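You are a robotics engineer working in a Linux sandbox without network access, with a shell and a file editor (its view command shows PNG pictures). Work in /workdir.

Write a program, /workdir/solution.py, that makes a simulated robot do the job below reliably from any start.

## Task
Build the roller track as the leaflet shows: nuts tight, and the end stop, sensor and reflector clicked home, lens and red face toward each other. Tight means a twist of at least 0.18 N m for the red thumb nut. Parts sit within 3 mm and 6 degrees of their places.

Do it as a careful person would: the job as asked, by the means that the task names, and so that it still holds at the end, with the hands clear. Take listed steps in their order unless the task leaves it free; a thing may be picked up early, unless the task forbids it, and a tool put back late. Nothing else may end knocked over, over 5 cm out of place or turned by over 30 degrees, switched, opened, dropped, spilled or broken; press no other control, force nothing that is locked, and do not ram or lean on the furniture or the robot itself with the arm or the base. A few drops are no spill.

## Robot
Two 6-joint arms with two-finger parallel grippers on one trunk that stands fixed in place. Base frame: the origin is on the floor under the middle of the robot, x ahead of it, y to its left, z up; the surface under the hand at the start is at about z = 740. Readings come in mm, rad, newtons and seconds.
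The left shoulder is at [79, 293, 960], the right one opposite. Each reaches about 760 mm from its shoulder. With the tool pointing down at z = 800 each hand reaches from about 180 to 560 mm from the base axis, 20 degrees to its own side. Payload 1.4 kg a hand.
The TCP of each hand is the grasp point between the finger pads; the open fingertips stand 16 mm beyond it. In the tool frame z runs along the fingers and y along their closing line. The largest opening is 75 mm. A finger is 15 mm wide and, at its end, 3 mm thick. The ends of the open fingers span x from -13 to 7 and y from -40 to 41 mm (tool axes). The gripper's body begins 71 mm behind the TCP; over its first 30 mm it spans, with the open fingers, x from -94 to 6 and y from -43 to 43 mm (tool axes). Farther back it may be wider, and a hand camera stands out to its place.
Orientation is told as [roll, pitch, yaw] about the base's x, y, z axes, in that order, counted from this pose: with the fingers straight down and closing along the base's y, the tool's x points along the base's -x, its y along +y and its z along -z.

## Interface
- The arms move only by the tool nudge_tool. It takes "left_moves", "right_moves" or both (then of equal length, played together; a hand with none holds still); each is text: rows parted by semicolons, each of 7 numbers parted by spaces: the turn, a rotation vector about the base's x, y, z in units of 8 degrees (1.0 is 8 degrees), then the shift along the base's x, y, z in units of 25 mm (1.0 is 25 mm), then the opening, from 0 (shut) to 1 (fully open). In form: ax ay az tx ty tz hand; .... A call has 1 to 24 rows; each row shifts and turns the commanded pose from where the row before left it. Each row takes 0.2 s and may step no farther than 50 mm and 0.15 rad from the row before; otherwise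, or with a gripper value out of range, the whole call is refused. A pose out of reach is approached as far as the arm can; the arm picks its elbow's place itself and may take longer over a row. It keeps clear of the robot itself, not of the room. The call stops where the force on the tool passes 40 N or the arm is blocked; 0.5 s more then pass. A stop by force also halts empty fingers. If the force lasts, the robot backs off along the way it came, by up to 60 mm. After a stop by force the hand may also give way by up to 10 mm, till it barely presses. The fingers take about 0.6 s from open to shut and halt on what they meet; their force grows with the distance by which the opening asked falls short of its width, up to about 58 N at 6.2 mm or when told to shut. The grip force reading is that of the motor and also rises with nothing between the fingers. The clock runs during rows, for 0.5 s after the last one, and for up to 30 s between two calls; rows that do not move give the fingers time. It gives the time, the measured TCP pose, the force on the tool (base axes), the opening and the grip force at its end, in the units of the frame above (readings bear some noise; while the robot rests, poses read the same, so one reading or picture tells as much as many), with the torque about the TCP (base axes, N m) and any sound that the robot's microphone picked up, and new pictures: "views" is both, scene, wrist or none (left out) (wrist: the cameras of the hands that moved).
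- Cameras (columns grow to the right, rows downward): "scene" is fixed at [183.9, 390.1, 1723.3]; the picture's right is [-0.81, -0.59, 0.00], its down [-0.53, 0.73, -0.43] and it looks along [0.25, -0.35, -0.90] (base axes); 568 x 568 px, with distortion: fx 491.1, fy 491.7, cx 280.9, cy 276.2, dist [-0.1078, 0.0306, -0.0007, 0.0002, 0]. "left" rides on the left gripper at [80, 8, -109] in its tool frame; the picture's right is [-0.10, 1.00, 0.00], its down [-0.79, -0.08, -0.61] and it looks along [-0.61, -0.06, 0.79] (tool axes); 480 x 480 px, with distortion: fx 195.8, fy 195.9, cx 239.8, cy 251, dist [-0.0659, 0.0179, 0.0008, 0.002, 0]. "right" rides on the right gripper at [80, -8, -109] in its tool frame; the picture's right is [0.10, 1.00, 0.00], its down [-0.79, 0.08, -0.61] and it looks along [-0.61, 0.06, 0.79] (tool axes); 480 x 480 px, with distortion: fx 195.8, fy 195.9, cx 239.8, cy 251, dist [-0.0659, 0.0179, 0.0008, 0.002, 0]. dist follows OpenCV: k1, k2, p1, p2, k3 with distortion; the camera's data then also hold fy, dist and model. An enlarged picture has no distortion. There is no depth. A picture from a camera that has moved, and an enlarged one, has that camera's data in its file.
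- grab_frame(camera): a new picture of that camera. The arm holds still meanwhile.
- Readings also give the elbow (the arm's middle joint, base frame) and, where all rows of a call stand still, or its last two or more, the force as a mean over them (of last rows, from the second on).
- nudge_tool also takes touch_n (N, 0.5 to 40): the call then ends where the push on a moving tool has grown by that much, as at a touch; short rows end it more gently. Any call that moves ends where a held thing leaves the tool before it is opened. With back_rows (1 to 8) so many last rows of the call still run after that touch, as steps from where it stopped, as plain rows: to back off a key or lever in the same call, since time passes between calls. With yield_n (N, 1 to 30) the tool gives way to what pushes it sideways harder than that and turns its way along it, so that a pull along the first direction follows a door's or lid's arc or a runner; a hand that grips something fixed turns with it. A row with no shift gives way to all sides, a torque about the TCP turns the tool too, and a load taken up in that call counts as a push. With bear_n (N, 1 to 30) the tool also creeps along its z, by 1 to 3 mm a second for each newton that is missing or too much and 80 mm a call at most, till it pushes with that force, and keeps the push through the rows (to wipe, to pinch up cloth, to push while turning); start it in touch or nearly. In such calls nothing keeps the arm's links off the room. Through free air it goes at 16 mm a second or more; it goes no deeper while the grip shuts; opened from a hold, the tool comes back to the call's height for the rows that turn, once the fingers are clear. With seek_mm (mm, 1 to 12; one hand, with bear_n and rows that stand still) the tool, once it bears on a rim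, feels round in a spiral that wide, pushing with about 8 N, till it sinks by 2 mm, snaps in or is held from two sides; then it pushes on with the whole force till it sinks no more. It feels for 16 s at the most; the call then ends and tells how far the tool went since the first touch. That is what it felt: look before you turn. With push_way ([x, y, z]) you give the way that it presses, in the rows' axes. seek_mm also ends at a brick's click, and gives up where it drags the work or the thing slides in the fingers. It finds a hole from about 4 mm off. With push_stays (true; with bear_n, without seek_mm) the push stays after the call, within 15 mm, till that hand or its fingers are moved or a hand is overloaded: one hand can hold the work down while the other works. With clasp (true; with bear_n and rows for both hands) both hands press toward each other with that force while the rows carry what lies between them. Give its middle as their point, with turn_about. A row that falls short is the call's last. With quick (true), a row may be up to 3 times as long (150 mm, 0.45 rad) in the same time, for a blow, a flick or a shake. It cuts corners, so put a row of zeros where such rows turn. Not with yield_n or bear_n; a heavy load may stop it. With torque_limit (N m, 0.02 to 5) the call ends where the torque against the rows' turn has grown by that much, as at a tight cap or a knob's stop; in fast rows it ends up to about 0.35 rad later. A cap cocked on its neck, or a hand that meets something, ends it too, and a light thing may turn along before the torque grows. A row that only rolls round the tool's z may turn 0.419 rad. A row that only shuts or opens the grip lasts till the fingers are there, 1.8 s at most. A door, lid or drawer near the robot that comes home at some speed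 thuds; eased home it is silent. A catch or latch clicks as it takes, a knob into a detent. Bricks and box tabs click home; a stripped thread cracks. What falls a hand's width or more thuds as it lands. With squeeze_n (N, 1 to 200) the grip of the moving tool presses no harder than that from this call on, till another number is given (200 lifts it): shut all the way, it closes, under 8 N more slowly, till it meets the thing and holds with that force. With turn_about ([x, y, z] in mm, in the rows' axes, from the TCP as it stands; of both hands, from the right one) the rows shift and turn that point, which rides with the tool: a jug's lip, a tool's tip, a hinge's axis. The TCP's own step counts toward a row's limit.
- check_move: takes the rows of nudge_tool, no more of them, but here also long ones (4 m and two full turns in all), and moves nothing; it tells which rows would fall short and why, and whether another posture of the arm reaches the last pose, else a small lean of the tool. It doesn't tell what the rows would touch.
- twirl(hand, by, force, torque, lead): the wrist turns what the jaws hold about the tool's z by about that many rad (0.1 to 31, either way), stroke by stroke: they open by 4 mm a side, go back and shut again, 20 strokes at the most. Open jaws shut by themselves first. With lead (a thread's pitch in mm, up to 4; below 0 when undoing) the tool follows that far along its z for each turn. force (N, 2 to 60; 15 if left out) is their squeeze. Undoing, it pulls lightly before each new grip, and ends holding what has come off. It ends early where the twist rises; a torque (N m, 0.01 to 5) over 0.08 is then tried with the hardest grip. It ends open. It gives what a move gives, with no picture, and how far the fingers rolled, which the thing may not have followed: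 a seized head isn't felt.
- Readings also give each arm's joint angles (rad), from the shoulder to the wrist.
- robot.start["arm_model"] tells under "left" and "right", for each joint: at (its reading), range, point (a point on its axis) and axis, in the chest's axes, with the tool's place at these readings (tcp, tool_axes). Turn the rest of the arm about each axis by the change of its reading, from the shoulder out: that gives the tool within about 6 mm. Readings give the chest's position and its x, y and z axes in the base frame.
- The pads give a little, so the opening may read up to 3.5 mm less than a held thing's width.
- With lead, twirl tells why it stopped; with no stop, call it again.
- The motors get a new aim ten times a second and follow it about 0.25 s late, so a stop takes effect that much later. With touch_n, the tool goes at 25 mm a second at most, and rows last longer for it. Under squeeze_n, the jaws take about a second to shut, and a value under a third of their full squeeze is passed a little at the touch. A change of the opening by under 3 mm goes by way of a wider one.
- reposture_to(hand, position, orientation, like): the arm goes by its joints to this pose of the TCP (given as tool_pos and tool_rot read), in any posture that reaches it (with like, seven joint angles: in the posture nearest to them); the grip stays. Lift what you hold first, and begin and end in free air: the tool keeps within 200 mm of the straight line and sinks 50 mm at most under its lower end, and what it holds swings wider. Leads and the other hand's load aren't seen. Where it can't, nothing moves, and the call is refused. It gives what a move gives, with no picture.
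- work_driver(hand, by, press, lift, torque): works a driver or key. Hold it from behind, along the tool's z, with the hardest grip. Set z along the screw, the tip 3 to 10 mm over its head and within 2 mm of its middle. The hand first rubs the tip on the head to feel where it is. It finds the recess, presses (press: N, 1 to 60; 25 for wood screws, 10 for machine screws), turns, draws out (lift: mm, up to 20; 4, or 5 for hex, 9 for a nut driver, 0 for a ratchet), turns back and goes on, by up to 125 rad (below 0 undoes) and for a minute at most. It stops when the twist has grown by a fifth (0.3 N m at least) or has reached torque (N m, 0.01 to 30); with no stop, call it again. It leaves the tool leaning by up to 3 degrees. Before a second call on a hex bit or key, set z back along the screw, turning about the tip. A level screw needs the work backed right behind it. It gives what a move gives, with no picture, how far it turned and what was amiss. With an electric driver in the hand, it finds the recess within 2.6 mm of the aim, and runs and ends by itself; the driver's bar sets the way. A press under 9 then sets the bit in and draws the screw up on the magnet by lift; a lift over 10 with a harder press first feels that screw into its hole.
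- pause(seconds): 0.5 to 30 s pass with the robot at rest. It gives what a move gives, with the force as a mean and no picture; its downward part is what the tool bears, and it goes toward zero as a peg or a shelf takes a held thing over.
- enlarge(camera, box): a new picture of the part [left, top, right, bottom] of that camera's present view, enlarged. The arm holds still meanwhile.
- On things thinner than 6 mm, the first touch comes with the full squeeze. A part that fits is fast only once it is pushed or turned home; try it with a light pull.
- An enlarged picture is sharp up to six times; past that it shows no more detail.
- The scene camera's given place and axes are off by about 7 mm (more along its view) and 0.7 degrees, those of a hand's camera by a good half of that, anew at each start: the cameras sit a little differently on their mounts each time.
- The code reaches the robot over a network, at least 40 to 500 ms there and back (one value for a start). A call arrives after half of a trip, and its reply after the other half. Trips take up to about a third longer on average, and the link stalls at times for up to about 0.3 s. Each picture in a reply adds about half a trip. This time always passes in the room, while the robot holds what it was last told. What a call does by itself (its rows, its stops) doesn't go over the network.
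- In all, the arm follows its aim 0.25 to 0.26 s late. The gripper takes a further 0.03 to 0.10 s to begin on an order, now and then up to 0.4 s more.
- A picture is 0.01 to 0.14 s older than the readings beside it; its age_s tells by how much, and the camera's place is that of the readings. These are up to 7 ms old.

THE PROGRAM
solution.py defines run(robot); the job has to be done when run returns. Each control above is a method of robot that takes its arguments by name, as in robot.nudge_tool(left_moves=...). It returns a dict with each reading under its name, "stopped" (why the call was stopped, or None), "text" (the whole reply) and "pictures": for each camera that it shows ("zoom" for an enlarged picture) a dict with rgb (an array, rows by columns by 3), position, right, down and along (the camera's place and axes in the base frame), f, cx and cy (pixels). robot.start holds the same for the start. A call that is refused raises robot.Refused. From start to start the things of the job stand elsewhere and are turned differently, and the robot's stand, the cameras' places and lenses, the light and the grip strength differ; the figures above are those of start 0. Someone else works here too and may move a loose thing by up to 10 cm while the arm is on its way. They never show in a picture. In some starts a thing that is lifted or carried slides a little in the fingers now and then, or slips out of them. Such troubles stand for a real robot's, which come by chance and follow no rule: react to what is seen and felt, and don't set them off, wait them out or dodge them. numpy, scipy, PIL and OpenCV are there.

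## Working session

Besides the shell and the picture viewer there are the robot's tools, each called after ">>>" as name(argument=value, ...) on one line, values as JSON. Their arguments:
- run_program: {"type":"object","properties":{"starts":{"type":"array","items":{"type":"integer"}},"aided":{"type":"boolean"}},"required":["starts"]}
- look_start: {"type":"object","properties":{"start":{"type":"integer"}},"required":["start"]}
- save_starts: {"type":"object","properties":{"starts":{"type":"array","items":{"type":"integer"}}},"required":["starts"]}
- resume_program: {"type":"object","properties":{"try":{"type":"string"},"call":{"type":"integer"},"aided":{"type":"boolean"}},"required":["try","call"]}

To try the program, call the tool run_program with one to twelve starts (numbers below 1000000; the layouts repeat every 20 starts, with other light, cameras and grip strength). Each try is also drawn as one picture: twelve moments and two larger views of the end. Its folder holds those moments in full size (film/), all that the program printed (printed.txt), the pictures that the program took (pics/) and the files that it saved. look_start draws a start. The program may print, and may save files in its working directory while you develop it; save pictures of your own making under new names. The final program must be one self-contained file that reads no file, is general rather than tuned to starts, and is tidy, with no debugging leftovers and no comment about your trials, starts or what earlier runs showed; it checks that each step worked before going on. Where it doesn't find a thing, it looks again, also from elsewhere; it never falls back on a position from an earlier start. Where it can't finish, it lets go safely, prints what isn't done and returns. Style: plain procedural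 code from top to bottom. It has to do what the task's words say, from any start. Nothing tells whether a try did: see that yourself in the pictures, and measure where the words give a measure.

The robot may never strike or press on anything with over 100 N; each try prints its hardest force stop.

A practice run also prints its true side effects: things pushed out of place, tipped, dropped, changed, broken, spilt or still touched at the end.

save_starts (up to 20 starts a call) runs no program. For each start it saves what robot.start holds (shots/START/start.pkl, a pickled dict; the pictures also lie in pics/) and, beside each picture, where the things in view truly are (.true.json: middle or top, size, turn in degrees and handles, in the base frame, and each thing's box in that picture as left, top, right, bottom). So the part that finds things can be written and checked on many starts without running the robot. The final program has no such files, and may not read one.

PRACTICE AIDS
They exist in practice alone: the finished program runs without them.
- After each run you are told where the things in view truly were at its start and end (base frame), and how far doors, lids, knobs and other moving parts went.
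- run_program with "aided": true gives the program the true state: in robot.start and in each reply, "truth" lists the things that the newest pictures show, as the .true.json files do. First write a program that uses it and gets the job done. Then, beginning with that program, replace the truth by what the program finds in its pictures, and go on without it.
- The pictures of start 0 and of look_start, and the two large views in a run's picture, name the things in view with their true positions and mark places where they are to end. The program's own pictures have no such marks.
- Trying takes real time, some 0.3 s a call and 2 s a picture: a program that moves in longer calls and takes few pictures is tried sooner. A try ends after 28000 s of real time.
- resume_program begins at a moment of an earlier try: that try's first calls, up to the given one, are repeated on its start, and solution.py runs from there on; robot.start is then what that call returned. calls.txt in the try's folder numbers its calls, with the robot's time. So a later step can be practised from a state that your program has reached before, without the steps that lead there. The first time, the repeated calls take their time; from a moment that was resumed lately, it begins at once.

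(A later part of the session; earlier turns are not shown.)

```bash
cd /workdir && wc -l src/*.py && cat src/a_head.py src/b_kin.py src/c_models.py
```

```text
    82 src/a_head.py
    47 src/b_kin.py
   222 src/c_models.py
   265 src/d_vision.py
   282 src/e_belief.py
   265 src/f_motion.py
   201 src/g_survey.py
   238 src/h_plan.py
   225 src/i_handle.py
   151 src/j_bring.py
   241 src/k_steps.py
    78 src/z_dev.py
  2297 total
"""Builds the roller track that the leaflet shows, with two soft arms and their hand cameras.

Lengths are in mm and poses are 4 x 4 matrices in the base frame.  Parts are measured by fitting
edge models to pictures; every fit also refines a model of the arms' errors.
"""
import re
from functools import lru_cache
from itertools import product

import cv2
import numpy as np
from scipy.linalg import eigh
from scipy.spatial import ConvexHull, distance_matrix
from scipy.spatial.transform import Rotation

TABLE = 740.0
HANDS = ('left', 'right')
SIDE = {'left': 1, 'right': -1}
UP = np.array([0.0, 0.0, 1.0])


# ---------------------------------------------------------------- geometry

def shift(x=0.0, y=0.0, z=0.0):
    T = np.eye(4)
    T[:3, 3] = x, y, z
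    return T


def spin(axis, angle):
    T = np.eye(4)
    j, k = (axis + 1) % 3, (axis + 2) % 3
    T[j, j] = T[k, k] = np.cos(angle)
    T[k, j] = np.sin(angle)
    T[j, k] = -T[k, j]
    return T


def rot_x(degrees):
    return spin(0, np.radians(degrees))


def rot_y(degrees):
    return spin(1, np.radians(degrees))


def rot_z(degrees):
    return spin(2, np.radians(degrees))


def inverse(T):
    out = np.eye(4)
    out[:3, :3] = T[:3, :3].T
    out[:3, 3] = -T[:3, :3].T @ T[:3, 3]
    return out


def apply(T, points):
    return np.asarray(points, float) @ T[:3, :3].T + T[:3, 3]


def nudged(T, d):
    """T shifted by d[:3] and turned about its own origin by d[3:], both in the outer axes."""
    out = np.eye(4)
    out[:3, :3] = cv2.Rodrigues(np.array(d[3:6], float))[0] @ T[:3, :3]
    out[:3, 3] = T[:3, 3] + d[:3]
    return out


def gap(A, B):
    """The d with nudged(B, d) == A."""
    return np.r_[A[:3, 3] - B[:3, 3], Rotation.from_matrix(A[:3, :3] @ B[:3, :3].T).as_rotvec()]


def unit(v):
    return v / np.maximum(np.linalg.norm(v, axis=-1, keepdims=True), 1e-9)


def yaw_of(T):
    return np.degrees(np.arctan2(T[1, 0], T[0, 0]))


# ---------------------------------------------------------------- arm kinematics

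JOINT_LOW = np.array([-2.583, -1.536, 0.26, -1.536, 0.035, -2.059])
JOINT_HIGH = np.array([3.019, 2.059, 3.054, 1.536, 3.107, 2.059])
TOOL_DOWN = rot_y(180)


def chain(hand, q):
    """The tool's pose, and a point on each joint's axis with that axis."""
    s = -SIDE[hand]
    links = ((shift(60, 300 * SIDE[hand], 960), 2, s, 0), (shift(20, 0, 0), 1, 1, 0), (shift(0, 0, 264), 1, 1, 0),
             (shift(-60, 0, 245), 1, 1, 0), (shift(0, 0, 74), 0, s, np.pi / 2), (np.eye(4), 2, s, 0))
    T, points, axes = np.eye(4), [], []
    for (link, axis, sign, zero), angle in zip(links, q):
        T = T @ link @ spin(axis, sign * (angle - zero))
        points.append(T[:3, 3])
        axes.append(sign * T[:3, axis])
    return T @ shift(44, 0, 166.3), np.array(points), np.array(axes)


def forward(hand, q):
    return chain(hand, q)[0]


def jacobian(hand, q):
    T, points, axes = chain(hand, q)
    return T, np.vstack([np.cross(axes, T[:3, 3] - points).T, axes.T])


def joints_for(hand, T):
    """Joint angles for a tool pose or a stack of them; the arm is stretched toward one out of reach."""
    s = -SIDE[hand]
    x, y, z, place = (T[..., :3, k] for k in range(4))
    wrist = place - 44 * x - 166.3 * z - (60, 300 * SIDE[hand], 960)
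    heading = np.arctan2(wrist[..., 1], wrist[..., 0])
    cos, sin = np.cos(heading), np.sin(heading)
    pitch = np.arctan2(cos * z[..., 0] + sin * z[..., 1], -z[..., 2])
    yaw = np.arcsin(np.clip(cos * z[..., 1] - sin * z[..., 0], -1, 1))
    unrolled = -np.stack([np.cos(pitch) * cos, np.cos(pitch) * sin, np.sin(pitch)], -1)
    roll = np.arctan2(-(unrolled * y).sum(-1), (unrolled * x).sum(-1))
    out, up = np.hypot(wrist[..., 0], wrist[..., 1]) - 20 - 74 * np.sin(pitch), wrist[..., 2] + 74 * np.cos(pitch)
    fore, bent = np.hypot(60, 245), np.arctan2(60, 245)
    elbow = np.arccos(np.clip((out ** 2 + up ** 2 - 264 ** 2 - fore ** 2) / (2 * 264 * fore), -1, 1))
    shoulder = np.arctan2(out, up) - np.arctan2(fore * np.sin(elbow), 264 + fore * np.cos(elbow))
    return np.stack([s * heading, shoulder, elbow + bent, np.pi - pitch - shoulder - elbow - bent, np.pi / 2 - s * yaw, s * roll], -1)


# ---------------------------------------------------------------- models of the things

MARK, GREEN, GREY, BLACK, BLUE, YELLOW, RED, ORANGE, WOOD, NOTHING, HAND = range(11)


def new_model():
    return {'solids': [], 'points': np.zeros((0, 3)), 'tangents': np.zeros((0, 3)), 'tubes': [], 'colours': set()}


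def add_line(model, a, b, margin=0.7):
    a, b = np.array(a, float), np.array(b, float)
    length = np.linalg.norm(b - a)
    along = np.linspace(margin, length - margin, max(int(length - 2 * margin) + 1, 1))
    model['points'] = np.vstack([model['points'], a + along[:, None] * (b - a) / length])
    model['tangents'] = np.vstack([model['tangents'], np.tile((b - a) / length, (len(along), 1))])


def add_ring(model, centre, axis, radius):
    u = unit(np.cross(axis, [0.3, 0.5, 0.8]))
    v = np.cross(axis, u)
    angle = np.linspace(0, 2 * np.pi, int(max(24, 6 * radius)), endpoint=False)[:, None]
    model['points'] = np.vstack([model['points'], centre + radius * (np.cos(angle) * u + np.sin(angle) * v)])
    model['tangents'] = np.vstack([model['tangents'], np.cos(angle) * v - np.sin(angle) * u])


def add_hull(model, corners, colour, side_colour=None):
    corners = np.array(corners, float)
    planes = np.unique(np.round(ConvexHull(corners).equations, 5), axis=0)
    colours = np.where(np.abs(planes[:, 2]) < 0.5, side_colour or colour, colour)
    centre = corners.mean(0)
    model['colours'].add(colour)
    model['solids'].append({'planes': planes, 'colours': colours, 'centre': centre, 'corners': corners,
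                            'reach': np.linalg.norm(corners - centre, axis=1).max()})


def add_box(model, xs, ys, zs, colour, edges='all', side_colour=None):
    add_hull(model, [(x, y, z) for x in xs for y in ys for z in zs], colour, side_colour)
    ring = [(xs[0], ys[0]), (xs[1], ys[0]), (xs[1], ys[1]), (xs[0], ys[1])]
    for a, b in zip(ring, ring[1:] + ring[:1]):
        if edges:
            add_line(model, (*a, zs[1]), (*b, zs[1]))
        if edges == 'all':
            add_line(model, (*a, zs[0]), (*b, zs[0]))
            add_line(model, (*a, zs[0]), (*a, zs[1]))


def add_tube(model, a, b, radius, colour, rings=(0, 1), sides=True):
    a, b = np.array(a, float), np.array(b, float)
    axis, half = unit(b - a), np.linalg.norm(b - a) / 2
    model['colours'].add(colour)
    model['solids'].append({'axis': axis, 'half': half, 'radius': radius, 'colour': colour, 'centre': (a + b) / 2,
                            'reach': np.hypot(half, radius)})
    for end in rings:
        add_ring(model, (a, b)[end], axis, radius)
    if sides:
        model['tubes'].append((a, b, radius))


def both(half, middle=0.0):
    return middle - half, middle + half


def add_hole(model, x, z, radius):
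    add_tube(model, (x, 0, z - 1), (x, 0, z + 0.05), radius, MARK, rings=(1,), sides=False)


# In the plate's frame x runs toward the end stop and y away from the label; z starts at the table.
PLATE_TOP, STUD_TOP, SOCKET_TOP = 12.0, 70.0, 24.5
RAIL_HEIGHT, STRIP_HEIGHT, NUT_HEIGHT = 34.0, 12.0, 15.0
STUD_X, STUD_Y = 125.0, 62.0
NOTCHES = 32.0 * np.arange(-3, 4)
CRADLE_NOTCHES = 36.0 * np.arange(-3, 4)
SOCKET_X, SOCKET_Y, SLOT_X = 64.0, 94.0, 156.0


def plate_model():
    model = new_model()
    add_box(model, both(169.6), both(107.5), (0, PLATE_TOP), GREY, edges='top', side_colour=GREEN)
    add_box(model, (-110.2, 9.8), (-100.7, -82.8), (PLATE_TOP, PLATE_TOP + 0.1), MARK, edges='top')
    add_box(model, both(8.75, SLOT_X), both(29.55), (PLATE_TOP, SOCKET_TOP), BLACK)
    for side in (-1, 1):
        add_box(model, both(10.7, SOCKET_X), both(10.7, side * SOCKET_Y), (PLATE_TOP, SOCKET_TOP), BLACK)
        for x in both(STUD_X):
            add_tube(model, (x, side * STUD_Y, PLATE_TOP), (x, side * STUD_Y, STUD_TOP - 0.7), 2.8, GREY)
    return model


def rail_model():
    model, top = new_model(), RAIL_HEIGHT
    add_box(model, both(140), both(8), (0, 25), BLUE, edges=None)
    ends = [[(-140, 0), (-140, top)]]
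    for x in NOTCHES:
        ends += [[(x - 5, top), (x - 3.1, top - 2.3), (x - 3.1, 25)], [(x + 3.1, 25), (x + 3.1, top - 2.3), (x + 5, top)]]
    ends.append([(140, top), (140, 0)])
    for start, end in zip(ends[::2], ends[1::2]):
        add_hull(model, [(x, y, z) for x, z in start + end for y in both(8)], BLUE)
    profile = sum(ends, [])
    for (x, z), (next_x, next_z) in zip(profile, profile[1:] + profile[:1]):
        add_line(model, (x, -8, z), (x, 8, z))
        for y in both(8):
            add_line(model, (x, y, z), (next_x, y, next_z))
    for x in both(STUD_X):
        add_hole(model, x, top, 3.6)
    return model


def strip_model():
    model = new_model()
    add_box(model, both(140), both(8), (0, STRIP_HEIGHT), YELLOW)
    for x in both(STUD_X):
        add_hole(model, x, STRIP_HEIGHT, 3.7)
    return model


def roller_model(colour):
    model = new_model()
    add_tube(model, (-51.7, 0, 0), (51.7, 0, 0), 9, colour, sides=colour != GREY)    # steel mirrors what is beside it
    for side in (-1, 1):
        add_tube(model, (side * 51.7, 0, 0), (side * 67, 0, 0), 2.5, GREY, rings=(1,))
    return model


def nut_model():
    model = new_model()
    add_tube(model, (0, 0, 4), (0, 0, NUT_HEIGHT), 12.7, RED)
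    add_hole(model, 0, NUT_HEIGHT, 3.2)
    return model


def stop_model():
    model = new_model()
    add_box(model, both(25), both(4), (0, 60), BLACK)
    return model


def sensor_model():
    """The lens looks along +x, and so points the black triangle on top."""
    model = new_model()
    add_box(model, both(5.5), both(5.5), (0, 51), BLACK)
    add_box(model, (-12, 10), both(9.6), (51, 77.5), YELLOW)
    add_tube(model, (10, 0, 64), (12, 0, 64), 4.5, MARK, rings=(1,), sides=False)
    add_hull(model, [(x, y, z) for x, y in ((6, 0), (-8, -5.5), (-8, 5.5)) for z in (77, 77.6)], BLACK)
    return model


def reflector_model():
    """The red face looks along +x."""
    model = new_model()
    add_box(model, both(5.5), both(5.5), (0, 51), BLACK)
    add_box(model, (-4.7, 5.3), both(11.4), (51, 80), BLACK)
    add_box(model, (5.3, 6), both(10.4), (52, 79.3), RED)
    return model


def cradle_model():
    model = new_model()
    add_box(model, both(128), both(62), (0, 4), WOOD, edges=None)
    cuts = np.r_[-128, np.add.outer(CRADLE_NOTCHES, both(3.6)).ravel(), 128]
    for ys in ((-62, -56), (56, 62)):
        add_box(model, both(128), ys, (4, 17.5), WOOD, edges=None)
        for xs in zip(cuts[::2], cuts[1::2]):
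            add_box(model, xs, ys, (17.5, 23.3), WOOD, edges='top')
    return model


def holder_model():
    model = new_model()
    add_box(model, both(95), both(35), (0, 6), WOOD, edges='top', side_colour=GREEN)
    for xs, ys in ((both(9, 65), both(30)), (both(11, -5), both(11)), (both(11, -70), both(11))):
        add_box(model, xs, ys, (6, 14.4), WOOD, edges='top')
    return model


def table_model(outline):
    model = new_model()
    add_hull(model, [(x, y, z) for x, y in outline for z in (-30, 0)], GREEN)
    return model


@lru_cache(maxsize=32)
def finger_model(opening):
    """The true outline of both fingers, in the tool's frame."""
    model = new_model()
    cuts = ((16, 5.7, -5.3, 0, 2.73), (0, 6.4, -19, 0, 5.03), (-12.6, 7.1, -28.9, 0.5, 6.77), (-45, 7.1, -54.4, 1.5, 20.2))
    for side in (-1, 1):
        rings = [[(x, side * (opening / 2 + y), z) for x, y in ((front, inner), (front, outer), (back, inner), (back, inner + 2))]
                 for z, front, back, inner, outer in cuts]
        for low, high in zip(rings, rings[1:]):
            add_hull(model, low + high, BLACK)
            for a, b in zip(low[:3], high):
                add_line(model, a, b, 0.27)
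        for b in rings[0][1:3]:
            add_line(model, rings[0][0], b, 0.27)
    return model


@lru_cache(maxsize=32)
def gripper_model(opening):
    """All of the hand that can run into things."""
    model = new_model()
    model.update(solids=list(finger_model(opening)['solids']), points=finger_model(opening)['points'])
    for side in (-1, 1):
        add_box(model, (-72, 7), sorted((side * opening / 2, side * (opening / 2 + 20))), (-71, -45), BLACK)
    add_box(model, (-94, 7), both(46), (-101, -71), BLACK)
    add_box(model, (-80, 70), both(30), (-190, -101), BLACK)
    add_box(model, both(15, 80), both(22), both(15, -109), BLACK)
    return model


@lru_cache(maxsize=32)
def hand_model(opening):
    """A generous outline of the hand, which tells what it hides."""
    model = new_model()
    for side in (-1, 1):
        corners = ((8, -1.5, 18.5), (8, 5, 18.5), (-8, -1.5, 18.5), (-8, 5, 18.5), (9, -1.5, -71), (9, 27, -50),
                   (9, 27, -71), (-80, -1.5, -71), (-80, 12, -71))
        add_hull(model, [(x, side * (opening / 2 + y), z) for x, y, z in corners], HAND)
    add_box(model, (-96, 10), both(56), (-105, -60), HAND, edges=None)
    add_tube(model, (-44, 0, -105), (-44, 0, -200), 36, HAND, rings=(), sides=False)
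    return model
```

```bash
cd /workdir && cat src/d_vision.py src/e_belief.py
```

```text
# ---------------------------------------------------------------- pictures

SWELL = 0.3    # by so many pixels blur may make a thing look fatter or thinner


def ramp(x, low, high):
    return np.clip((x - low) / (high - low), 0, 1)


def log_colours(rgb):
    """Greenness, warmth and brightness of each pixel."""
    r, g, b = np.moveaxis(np.log(rgb.astype(np.float32) + 5), -1, 0)
    return g - (r + b) / 2, r - b, (r + g + b) / 3


def colour_cast(picture):
    """The camera's cast, told by the green table that fills much of the picture."""
    green, warm, light = log_colours(cv2.blur(picture['rgb'], (5, 5)))
    table = (green > 0.125) & (green < 0.45) & (np.abs(warm) < 0.5) & (light > 3.9)
    for _ in range(3):
        middle = np.median(green[table]), np.median(warm[table])
        table = (np.abs(green - middle[0]) < 0.06) & (np.abs(warm - middle[1]) < 0.1) & (light > 3.9)
    return middle[0] - 0.195, middle[1] + 0.09


def make_view(picture, cast):
    """A picture with its lens data and a soft map for each colour of the kit."""
    rgb = picture['rgb'].astype(np.float32)
    green, warm, light = log_colours(cv2.GaussianBlur(rgb, (0, 0), 0.8))
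    green, warm = green - cast[0], warm - cast[1]
    maps = np.zeros((HAND + 1,) + green.shape, np.float32)
    maps[GREEN] = ramp(green, 0.06, 0.15) * ramp(warm, -0.75, -0.4) * ramp(warm, 0.6, 0.3)
    table = (maps[GREEN] > 0.9) & (light > 3.8)
    light = light - (np.percentile(light[table], 70) if table.sum() > 3000 else 4.6)
    dull = ramp(np.abs(warm), 0.6, 0.35) * ramp(green, -0.25, -0.15)
    maps[BLACK] = ramp(light, -0.45, -0.9) * dull * ramp(green, 0.22, 0.12)
    maps[GREEN] *= 1 - maps[BLACK]
    maps[BLUE] = ramp(warm, -0.35, -0.9)
    strong = ramp(warm, 0.45, 1.0)
    hue = green / np.maximum(warm, 0.3)
    maps[YELLOW] = strong * ramp(hue, 0.14, 0.26)
    maps[RED] = ramp(warm, 0.3, 0.8) * ramp(hue, -0.08, -0.22)
    maps[ORANGE] = strong * ramp(hue, 0.26, 0.14) * ramp(hue, -0.22, -0.08) * ramp(warm, 0.7, 1.1)
    maps[WOOD] = ramp(warm, 0.12, 0.25) * ramp(warm, 1.0, 0.7) * ramp(np.abs(green - 0.03), 0.16, 0.08)
    maps[GREY] = ramp(np.abs(green), 0.15, 0.06) * ramp(np.abs(warm), 0.35, 0.2) * ramp(light, -0.9, -0.45)
    return {'rgb': rgb, 'maps': maps, 'light': light, 'f': np.array([picture['f'], picture.get('fy', picture['f'])]),
            'centre': np.array([picture['cx'], picture['cy']]), 'dist': np.array(picture.get('dist', np.zeros(5)), float),
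            'size': np.array(green.shape[::-1])}


def distort(xy, dist):
    k1, k2, p1, p2, k3 = dist
    x, y = xy[..., 0], xy[..., 1]
    r2 = x * x + y * y
    gain = 1 + r2 * (k1 + r2 * (k2 + r2 * k3))
    return np.stack([x * gain + 2 * p1 * x * y + p2 * (r2 + 2 * x * x), y * gain + p1 * (r2 + 2 * y * y) + 2 * p2 * x * y], -1)


def project(view, points):
    """Pixels of points that are given in the camera's frame."""
    xy = np.clip(points[..., :2] / np.maximum(points[..., 2:], 1e-3), -3, 3)
    return distort(xy, view['dist']) * view['f'] + view['centre']


def rays(view, pixels):
    seen = (np.asarray(pixels, float) - view['centre']) / view['f']
    xy = seen.copy()
    for _ in range(12 if view['dist'].any() else 0):
        xy = xy + 0.9 * (seen - distort(xy, view['dist']))
    return unit(np.concatenate([xy, np.ones(xy.shape[:-1] + (1,))], -1))


def inside(view, pixels, margin=3):
    return np.all((pixels > margin) & (pixels < view['size'] - 1 - margin), axis=-1)


def lookup(image, pixels):
    pixels = pixels.astype(np.float32)
    return cv2.remap(image, pixels[..., 0], pixels[..., 1], cv2.INTER_LINEAR, borderMode=cv2.BORDER_REPLICATE)


def cast_rays(directions, bodies):
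    """What rays from the camera hit first: distance, colour, surface normal and body number.

    bodies are pairs of a model and its pose in the camera's frame."""
    count = len(directions)
    depth, colour = np.full(count, 1e6), np.full(count, NOTHING)
    normal, owner = np.zeros((count, 3)), np.full(count, -1)
    for number, (model, T) in enumerate(bodies):
        origin, local = inverse(T)[:3, 3], directions @ T[:3, :3]
        for solid in model['solids']:
            to_centre = solid['centre'] - origin
            along = local @ to_centre
            near = np.nonzero((to_centre @ to_centre - along ** 2 < solid['reach'] ** 2) & (along > -solid['reach']))[0]
            if not len(near):
                continue
            d = local[near]
            if 'planes' in solid:
                n, offset = solid['planes'][:, :3], solid['planes'][:, 3]
                slope = d @ n.T
                t = -(n @ origin + offset) / np.where(np.abs(slope) < 1e-9, 1e-9, slope)
                entries = np.where(slope < 0, t, -1e9)
                face = entries.argmax(1)
                enter, leave = entries.max(1), np.where(slope >= 0, t, 1e9).min(1)
                faces, shades = n[face], solid['colours'][face]
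            else:
                axis = solid['axis']
                slope, height = d @ axis, to_centre @ axis
                slope = np.where(np.abs(slope) < 1e-9, 1e-9, slope)
                flat, centre = d - slope[:, None] * axis, to_centre - height * axis
                a, b = np.maximum((flat ** 2).sum(1), 1e-12), flat @ centre
                root = b * b - a * (centre @ centre - solid['radius'] ** 2)
                width = np.sqrt(np.maximum(root, 0)) / a
                cap, wall = height / slope - solid['half'] / np.abs(slope), b / a - width
                enter = np.maximum(cap, wall)
                leave = np.where(root > 0, np.minimum(height / slope + solid['half'] / np.abs(slope), b / a + width), -1)
                faces = np.where((cap > wall)[:, None], -np.sign(slope)[:, None] * axis, unit(flat * wall[:, None] - centre))
                shades = np.full(len(d), solid['colour'])
            hit = (enter < leave) & (enter > 0) & (enter < depth[near])
            rows = near[hit]
            depth[rows], colour[rows], owner[rows] = enter[hit], shades[hit], number
            normal[rows] = faces[hit] @ T[:3, :3].T
    return depth, colour, normal, owner


def edge_samples(view, model, T, others, spacing):
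    """Points on those edges of the model that the camera sees, with the colour on either side and the side that is outside."""
    points, tangents = [model['points']], [model['tangents']]
    eye = inverse(T)[:3, 3]
    for a, b, radius in model['tubes']:
        axis, length = unit(b - a), np.linalg.norm(b - a)
        out = eye - a - ((eye - a) @ axis) * axis
        lean = radius / max(np.linalg.norm(out), radius)
        along = np.arange(0.7, length - 0.5)[:, None]
        for sign in (1, -1):
            points.append(a + along * axis + radius * (lean * unit(out) + sign * np.sqrt(1 - lean ** 2) * np.cross(axis, unit(out))))
            tangents.append(np.tile(axis, (len(along), 1)))
    points, tangents = np.vstack(points), np.vstack(tangents)
    seen = apply(T, points)
    pixels = project(view, seen)
    step = project(view, apply(T, points + 0.1 * tangents)) - pixels
    length = np.where((seen[:, 2] > 10) & inside(view, pixels, 5), 10 * np.linalg.norm(step, axis=1), 0)
    keep = np.nonzero(np.diff(np.floor(np.cumsum(np.minimum(length, spacing)) / spacing), prepend=0) > 0)[0]
    points, tangents, seen, pixels = points[keep], tangents[keep], seen[keep], pixels[keep]
    across = unit(step[keep])[:, ::-1] * [-1, 1]
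    probes = pixels + np.array([-2.5, -0.3, 0.3, 2.5])[:, None, None] * across
    depth, colour, normal, owner = cast_rays(rays(view, probes).reshape(-1, 3), [(model, T)] + others)
    depth, colour, owner = (a.reshape(4, -1) for a in (depth, colour, owner))
    normal = normal.reshape(4, -1, 3)
    distance = np.linalg.norm(seen, axis=1)
    slack = 1.5 + 4 * distance / view['f'][0]
    clear = (depth[1:3].min(0) > distance - slack) & (depth[1:3].max(0) > distance - 0.5 * slack) & (owner[1:3] == 0).any(0)
    clear &= (colour[0] == colour[1]) & (colour[2] == colour[3]) & (colour != HAND).all(0)
    flat = ((normal[0] * normal[1]).sum(1) > 0.5) & ((normal[2] * normal[3]).sum(1) > 0.5)
    crease = flat & (((normal[1] * normal[2]).sum(1) < 0.8) | (np.abs(depth[1] - depth[2]) > 2 * slack))
    good = clear & ((colour[1] != colour[2]) | (crease & (colour[1] != GREEN) & (colour[1] != BLACK)))
    colour = np.where(np.isin(colour[1:3], (MARK, NOTHING)).any(0), MARK, colour[1:3])
    outside = (owner[1] == 0).astype(float) - (owner[2] == 0)
    return points[good], tangents[good], colour[0][good], colour[1][good], outside[good]


def colour_steps(view, places, before, after):
    """How much each place has of the colour before an edge rather than the colour after it."""
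    value = np.zeros(places.shape[:2], np.float32)
    for colours, sign in ((before, 1), (after, -1)):
        for colour in np.unique(colours):
            rows = colours == colour
            value[rows] += sign * lookup(view['maps'][colour], places[rows])
    return value


def find_edges(view, pixels, across, before, after, reach):
    """For each sample the offset (pixels) to the matching edge of the picture, and a weight."""
    span = int(reach) + 5
    offsets = np.arange(-span, span + 0.1, 0.5)
    places = pixels[:, None] + offsets[None, :, None] * across[:, None]
    sideways = 1.2 * across[:, None, ::-1] * [1, -1]
    profile = sum(lookup(view['rgb'], places + k * sideways) for k in (-1, 0, 1)) / 3
    value = colour_steps(view, places, before, after)
    step = sum(np.roll(value, k, 1) - np.roll(value, -k, 1) for k in (2, 4, 6)) / 3
    contrast = np.linalg.norm(np.roll(profile, -3, 1) - np.roll(profile, 3, 1), axis=2)
    same = before == after
    step = np.minimum(step, 1.2) * ramp(contrast, 3, 15) + 0.15 * ramp(contrast, 0, 150) * (step > 0.3)
    step[same] = 0.6 * contrast[same] / (contrast[same] + 12) if reach <= 3 else 0
    step = np.where(np.abs(offsets) <= reach, step * (1 - 0.35 * (offsets / reach) ** 2), 0)
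    best, rows = step.argmax(1), np.arange(len(pixels))
    strength = step[rows, best]
    for _ in range(2):
        window = np.clip(best[:, None] + np.arange(-5, 6), 0, len(offsets) - 1)
        local = profile[rows[:, None], window] ** 2.6    # blur is even in linear light
        slope = (np.diff(local, axis=1) * unit(local[:, -1] - local[:, 0])[:, None]).sum(2)
        slope = np.maximum(slope - 0.3 * slope.max(1, keepdims=True), 0) + 1e-6
        found = offsets[best] + (slope * np.arange(-2.25, 2.3, 0.5)).sum(1) / slope.sum(1)
        best = np.clip(np.round((found + span) * 2).astype(int), 0, len(offsets) - 1)
    return found, ramp(strength, 0.2, 0.6) * np.where(same, 0.5, 1) * inside(view, pixels + found[:, None] * across)


def edge_rows(view, T, points, tangents):
    """Pixels and normals of edge samples, and how a nudge of the body moves each along its normal."""
    seen = apply(T, points)
    pixels = project(view, seen)
    slopes = np.stack([project(view, seen + 0.01 * axis) - pixels for axis in np.eye(3)], -1) / 0.01
    across = unit(np.einsum('nij,nj->ni', slopes, tangents @ T[:3, :3].T))[:, ::-1] * [-1, 1]
    linear = np.einsum('ni,nij->nj', across, slopes)
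    return pixels, across, np.hstack([linear, np.cross(seen - T[:3, 3], linear)])


def best_slide(view, pixels, across, before, after, reach):
    """The shift in the picture that best lays the model's outline on the colours."""
    rows = np.nonzero(before != after)[0]
    rows = rows[::max(1, len(rows) // 150)]
    stride = max(1.5, reach / 16)
    grid = np.mgrid[-16:17, -16:17].reshape(2, -1).T * stride
    grid = grid[np.linalg.norm(grid, axis=1) <= reach]
    score = 0
    for sign in (-1, 1):
        places = (pixels[rows] + sign * (1.5 + stride) * across[rows])[:, None] + grid
        score = score - sign * (colour_steps(view, places, before[rows], after[rows]) * inside(view, places, 0)).mean(0)
    return grid[np.argmax(score * (1 - 0.3 * (grid ** 2).sum(1) / reach ** 2))]


def fit_model(view, model, guess, spread, others):
    """Fits a model's pose in the camera's frame, from a guess with the covariance spread.

    Gives the pose, the information that the picture alone holds about it, the middle and the number of the
    samples on the outline, the share of them that was found, and that share for the worst way of moving."""
    T, prior = guess, np.linalg.inv(spread)
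    spacing = np.clip(len(model['points']) * view['f'][0] / np.linalg.norm(T[:3, 3]) / 150, 2.5, 4)
    failed = {'pose': guess, 'information': np.zeros((6, 6)), 'middle': guess[:3, 3], 'count': 0, 'share': 0.0, 'support': 0.0}
    points, tangents, before, after, outside = edge_samples(view, model, T, others, spacing)
    if (before != after).sum() < 8:
        return failed
    pixels, across, J = edge_rows(view, T, points, tangents)
    doubt = 2.5 * np.sqrt(np.mean(np.einsum('ni,ij,nj->n', J, spread, J)))
    if doubt > 5:
        slide = best_slide(view, pixels, across, before, after, min(1.3 * doubt, 130))
        weight = 20 / len(J) / max(1.5, doubt / 12) ** 2
        T = nudged(T, np.linalg.solve(weight * J.T @ J + prior, weight * J.T @ (across @ slide)))
    for reach in [r for r in (24, 16, 11, 8) if r < 0.6 * doubt] + [6, 4, 3, 2.5, 2]:
        if reach not in (4, 2.5):
            points, tangents, before, after, outside = edge_samples(view, model, T, others, spacing)
        if (before != after).sum() < 8:
            return failed
        pixels, across, J = edge_rows(view, T, points, tangents)
        found, weight = find_edges(view, pixels, across, before, after, reach)
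        noise = max(0.35, reach / 6)
        base = weight * min(spacing / 8, 60 / max(weight.sum(), 1)) / noise ** 2
        miss = found
        for width in (3, 2, 1.5, 1, 1):
            w = base / (1 + (miss / (1.5 * noise * width)) ** 2) ** 2
            swell = w * outside / (w @ outside ** 2 + 1 / SWELL ** 2)
            weighed = J * w[:, None] - np.outer(swell, (w * outside) @ J)
            H = weighed.T @ J
            d = np.linalg.solve(H + prior, weighed.T @ found + prior @ gap(guess, T))
            miss = found - J @ d - outside * (swell @ (found - J @ d))
        T = nudged(T, d)
    outline = before != after
    matched = (weight > 0.3) & (np.abs(miss) < 1.2)
    told = outline | (before == MARK)
    floor = 3 * np.diag(np.repeat((J ** 2).mean(0).reshape(2, 3).sum(1), 3))
    support = eigh(J[told & matched].T @ J[told & matched] + floor, J[told].T @ J[told] + floor, eigvals_only=True)[0]
    return {'pose': T, 'information': H, 'middle': apply(T, points).mean(0), 'count': int(outline.sum()),
            'share': matched[outline].mean(), 'support': support}


# ---------------------------------------------------------------- what the robot believes

# frames: for each name its parent, its pose there, its model and its six places in the covariance.
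# A hand's pose follows from the joint readings, their backlash, steady offsets and a passing wobble.
frames, arms, session = {}, {}, {}
BACKLASH = np.array([35, 10, 8, 8, 10, 12]) * 1e-4
WOBBLE = 0.0028
VIEWS_KEPT = 16
LYING = (4, 4, 0.1, 0.001, 0.001, 0.04)
SLIDING = np.array([0.7, 0.03, 1, 0.0005, 0.02, 0.0005])
SEATED = (0.5, 0.5, 0.15, 0.001, 0.001, 0.003)
RANGE_ERROR = 0.015


def camera_mount(hand):
    return shift(80, 8 * SIDE[hand], -109) @ rot_z(5.71 * SIDE[hand]) @ rot_y(-37.7) @ rot_z(90)


def new_slot(sigmas):
    size = len(session['cov'])
    session['cov'] = np.pad(session['cov'], (0, 6))
    session['cov'][size:, size:] = np.diag(np.square(sigmas))
    return slice(size, size + 6)


def put(name, parent, pose, sigmas, model=None):
    """Enters a thing, or enters it anew, with errors of its own."""
    if name not in frames:
        frames[name] = {'slot': new_slot(sigmas), 'model': None}
    frames[name].update(parent=parent, pose=pose, model=model or frames[name]['model'])
    slot = frames[name]['slot']
    session['cov'][slot] = session['cov'][:, slot] = 0
    doubt(name, sigmas)


def doubt(name, sigmas):
    slot = arms[name]['wobble slot'] if name in HANDS else frames[name]['slot']
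    session['cov'][slot, slot] += np.diag(np.square(np.broadcast_to(sigmas, 6)))


def true_joints(hand):
    arm = arms[hand]
    return arm['read'] - arm['play'] * arm['backlash'] + arm['offsets'] + arm['wobble']


def where(name):
    if name is None:
        return np.eye(4)
    return forward(name, true_joints(name)) if name in HANDS else where(frames[name]['parent']) @ frames[name]['pose']


def relative(name, base):
    return inverse(where(base)) @ where(name)


def carried(slopes, start, end):
    """How a nudge of the pose start moves the pose end that rides on it."""
    return np.vstack([slopes[:3] + np.cross(slopes[3:].T, end[:3, 3] - start[:3, 3]).T, slopes[3:]])


def in_axes(T):
    return np.kron(np.eye(2), T[:3, :3])


def slopes_of(name):
    """How each error in the covariance nudges a frame."""
    slopes = np.zeros((6, len(session['cov'])))
    if name in HANDS:
        arm, J = arms[name], jacobian(name, true_joints(name))[1]
        slopes[:, arm['offsets slot']], slopes[:, arm['wobble slot']], slopes[:, arm['backlash slot']] = J, J, -J * arm['play']
    elif name is not None:
        parent = frames[name]['parent']
        slopes = carried(slopes_of(parent), where(parent), where(name))
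        slopes[:, frames[name]['slot']] += in_axes(where(parent))
    return slopes


def relative_slopes(name, base):
    return in_axes(where(base)).T @ (slopes_of(name) - carried(slopes_of(base), where(base), where(name)))


def sigmas_of(name, base='table'):
    slopes = relative_slopes(name, base)
    return np.sqrt(np.abs(np.diag(slopes @ session['cov'] @ slopes.T)))


def tie(name, parent, source=None):
    """Lets a frame ride on a parent, from where it (or source) is now and with the errors of that."""
    slopes, slot = relative_slopes(source or name, parent), frames[name]['slot']
    cross = slopes @ session['cov']
    own = cross @ slopes.T
    frames[name].update(pose=relative(source or name, parent), parent=parent)
    session['cov'][slot], session['cov'][:, slot] = cross, cross.T
    session['cov'][slot, slot] = own


def confine(name, pose, free):
    """Sets a frame to this pose, but for those of its six freedoms that are marked free."""
    slot = frames[name]['slot']
    frames[name]['pose'] = nudged(pose, gap(frames[name]['pose'], pose) * free)
    session['cov'][slot] *= np.array(free)[:, None]
    session['cov'][:, slot] *= free


def absorb(slopes, information, pull):
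    """The Kalman step for a measurement in information form."""
    cross = session['cov'] @ slopes.T
    gain = cross @ np.linalg.inv(np.eye(6) + information @ slopes @ cross)
    change = gain @ pull
    cov = session['cov'] - gain @ information @ cross.T
    session['cov'] = (cov + cov.T) / 2
    for frame in frames.values():
        frame['pose'] = nudged(frame['pose'], change[frame['slot']])
    for arm in arms.values():
        for error in ('offsets', 'wobble', 'backlash'):
            arm[error] = arm[error] + change[arm[error + ' slot']]


def read_joints(reply, hand):
    T = shift(*reply[hand + '_tool_pos'])
    T[:3, :3] = Rotation.from_euler('xyz', reply[hand + '_tool_rot']).as_matrix()
    return joints_for(hand, T @ TOOL_DOWN)


def take_readings(reply):
    for sound in re.findall(r'snap|click|pop', str(reply.get('heard', ''))):
        session['clicked'] = sound != 'pop'
    for hand, arm in arms.items():
        step = read_joints(reply, hand) - arm['read']
        arm['read'] = arm['read'] + step
        arm['play'] = np.clip(arm['play'] + step / np.maximum(arm['backlash'], 0.001), -1, 1)
        arm['width'] = reply[hand + '_gripper_width']
        arm['force'] = np.array(reply[hand + '_wrist_force'])
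        arm['twist'] = reply[hand + '_wrist_torque'][2]
        keep, slot = np.exp(-np.abs(step).sum() / 0.8), arm['wobble slot']
        arm['wobble'] = keep * arm['wobble']
        session['cov'][slot] *= keep
        session['cov'][:, slot] *= keep
        doubt(hand, np.hypot(WOBBLE * np.sqrt(1 - keep ** 2), np.clip(np.abs(step), 0.0003, 0.001)))
    return reply


def begin(robot):
    frames.clear()
    session.update(robot=robot, cov=np.zeros((0, 0)), casts={}, lenses={}, views=0, fitted={}, faced=set(), clicked=False, turned={})
    put('table', None, shift(0, 0, TABLE - 1), (0, 0, 3, 0, 0, 0), table_model([(200, -900), (200, 900), (1200, -900), (1200, 900)]))
    for hand in HANDS:
        q = read_joints(robot.start, hand)
        arms[hand] = {'read': q, 'aim': q, 'opening': 75.0, 'holds': None, 'astray': False, 'loaded': False, 'weight': 0.0,
                      'way': np.zeros(6), 'sag': np.zeros(6), 'stick': STICTION, 'push': np.zeros(6),
                      'play': np.zeros(6), 'offsets': np.zeros(6), 'wobble': np.zeros(6),
                      'backlash': BACKLASH, 'backlash slot': new_slot(0.6 * BACKLASH),
                      'offsets slot': new_slot([0.015, 0.015, 0.015, 0.045, 0.045, 0.045]), 'wobble slot': new_slot([WOBBLE] * 6)}
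        put(hand + ' camera', hand, camera_mount(hand), (3.5, 3.5, 3.5, 0.005, 0.005, 0.005))
    take_readings(robot.start)


# ---------------------------------------------------------------- looking

def things(kind=''):
    return [name for name, frame in frames.items() if frame['model'] and name != 'table' and name.startswith(kind)]


def arm_bodies(hand, q, with_links=True):
    """Models and poses of the parts of an arm that can hide things."""
    T, points = chain(hand, q)[:2]
    links = new_model()
    for a, b in (*zip(points[1:4], points[2:5]), apply(T, [(90, 0, -100), (-44, 0, -150)])) if with_links else ():
        add_tube(links, a, b, 45, HAND, rings=(), sides=False)
    return [(hand_model(arms[hand]['width']), T), (links, np.eye(4))]


def view_from(hand, picture):
    """A view of a picture that a hand's camera has just taken; the place of the camera becomes a frame of its own."""
    view = make_view(picture, session['casts'][hand])
    session['views'] += 1
    frame = f"view {session['views'] % VIEWS_KEPT}"
    put(frame, None, np.eye(4), np.zeros(6))
    tie(frame, None, hand + ' camera')
    to_camera = inverse(where(frame))
    view.update(hand=hand, frame=frame,
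                bodies=[(model, to_camera @ T) for side in HANDS for model, T in arm_bodies(side, true_joints(side), side != hand)])
    return view


def snap(hand):
    picture = session['robot'].grab_frame(camera=hand)['pictures'][hand]
    if hand not in session['casts']:
        session['casts'][hand] = colour_cast(picture)
    view = view_from(hand, picture)
    session['lenses'][hand] = {'frame': hand + ' camera', **{key: view[key] for key in ('f', 'centre', 'dist', 'size')}}
    return view


def pixels_of(view, name, points):
    """Where a view shows points of a frame; those behind the camera are left out."""
    seen = apply(relative(name, view['frame']), points)
    return project(view, seen[seen[:, 2] > 0.3 * np.linalg.norm(seen, axis=1)])


def zoom(hand, name, margin=12):
    """An enlarged view of a thing, or None if it is out of the camera's sight."""
    lens = session['lenses'][hand]
    pixels = pixels_of(lens, name, frames[name]['model']['points'])
    pixels = pixels[inside(lens, pixels)]
    if not len(pixels):
        return None
    half = np.clip(np.ptp(pixels, axis=0).max() / 2 + margin, 40, 200)
    middle = np.clip((pixels.min(0) + pixels.max(0)) / 2, half, lens['size'] - half)
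    box = [int(round(v)) for v in (*(middle - half), *(middle + half))]
    return view_from(hand, session['robot'].enlarge(camera=hand, box=box)['pictures']['zoom'])


def surroundings(view, name):
    to_camera = inverse(where(view['frame']))
    return [(frames[thing]['model'], to_camera @ where(thing)) for thing in things() + ['table'] if thing != name] + view['bodies']


def try_fit(view, name, model=None, others=None, slack=0.0):
    """Fits a thing in a view, without believing the result yet; slack (mm) widens the search."""
    guess, slopes = relative(name, view['frame']), relative_slopes(name, view['frame'])
    pixel = np.linalg.norm(guess[:3, 3]) / view['f'][0]
    search = 2 * slopes @ session['cov'] @ slopes.T + np.diag(np.repeat([0.5 * pixel, 0.002], 3) ** 2)
    if slack:
        loose = slopes[:, frames[name]['slot']] * slack * play_of(name)
        search += loose @ loose.T
    fit = fit_model(view, model or frames[name]['model'], guess, search, surroundings(view, name) if others is None else others)
    move = gap(fit['pose'], guess)
    errors = np.diag(np.repeat([0.05 + 0.1 * pixel, 0.0007], 3) ** 2)
    errors[:3, :3] += RANGE_ERROR ** 2 * np.outer(fit['middle'], fit['middle'])
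    soften = np.linalg.inv(np.eye(6) + fit['information'] @ errors)
    return {**fit, 'information': soften @ fit['information'], 'pull': soften @ (fit['information'] + np.linalg.inv(search)) @ move,
            'surprise': move @ np.linalg.solve(search, move), 'merit': fit['share'] + fit['support'], 'slack': slack}


def play_of(name):
    """The ways in which a thing may have shifted, for each mm."""
    parent = frames[name]['parent']
    return SLIDING if parent in HANDS else np.array([1, 1, 0, 0, 0, 0.004]) if parent == 'table' else np.repeat([1, 0.004], 3)


def measure(view, name, blame=None, slacks=(4, 10)):
    """Fits a thing in a view and takes the result over.  None: not in sight; False: not where expected.

    A surprise is laid on the thing, or on the frame blame."""
    fixed = name in session['fitted']
    if fixed:
        put(name, 'plate', session['fitted'][name], SEATED)
    fit = try_fit(view, name)
    for slack in () if fixed else slacks:
        if fit['count'] >= 10 and fit['merit'] < 1.45:
            wider = try_fit(view, name, slack=slack)
            fit = wider if wider['merit'] > fit['merit'] + 0.2 and wider['count'] > 0.6 * fit['count'] else fit
    note('fit', view, name, fit)
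    if fit['count'] < 10:
        return None
    if fit['share'] < 0.6 or fit['support'] < 0.3 or (fixed and fit['surprise'] > 20):
        return False
    if fit['surprise'] > 20 or fit['slack']:
        doubt(blame or name, (fit['slack'] + np.sqrt(fit['surprise'] / 10)) * play_of(name))
    absorb(relative_slopes(name, view['frame']), fit['information'], fit['pull'])
    return True


def likeness(view, model, T):
    """How well a model at the pose T in the camera's frame explains the colours that it covers."""
    outline = project(view, apply(T, model['points']))
    low, high = np.maximum(outline.min(0), 0), np.minimum(outline.max(0), view['size'] - 1)
    pixels = np.stack(np.meshgrid(*np.linspace(low, high, 50).T), -1).reshape(-1, 2)
    colour, owner = cast_rays(rays(view, pixels), [(model, T)] + view['bodies'])[1::2]
    x, y = np.clip(np.round(pixels), 0, view['size'] - 1).astype(int)[(owner == 0) & (colour != MARK)].T
    return view['maps'][colour[(owner == 0) & (colour != MARK)], y, x].sum() / (len(x) + 5)


def measure_fingers(view):
    """Ties the camera to the fingers that it sees."""
    hand = view['hand']
    fit = try_fit(view, hand, finger_model(arms[hand]['width']), [])
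    if fit['share'] > 0.7:
        absorb(relative_slopes(hand, view['frame']), fit['information'], fit['pull'])
```

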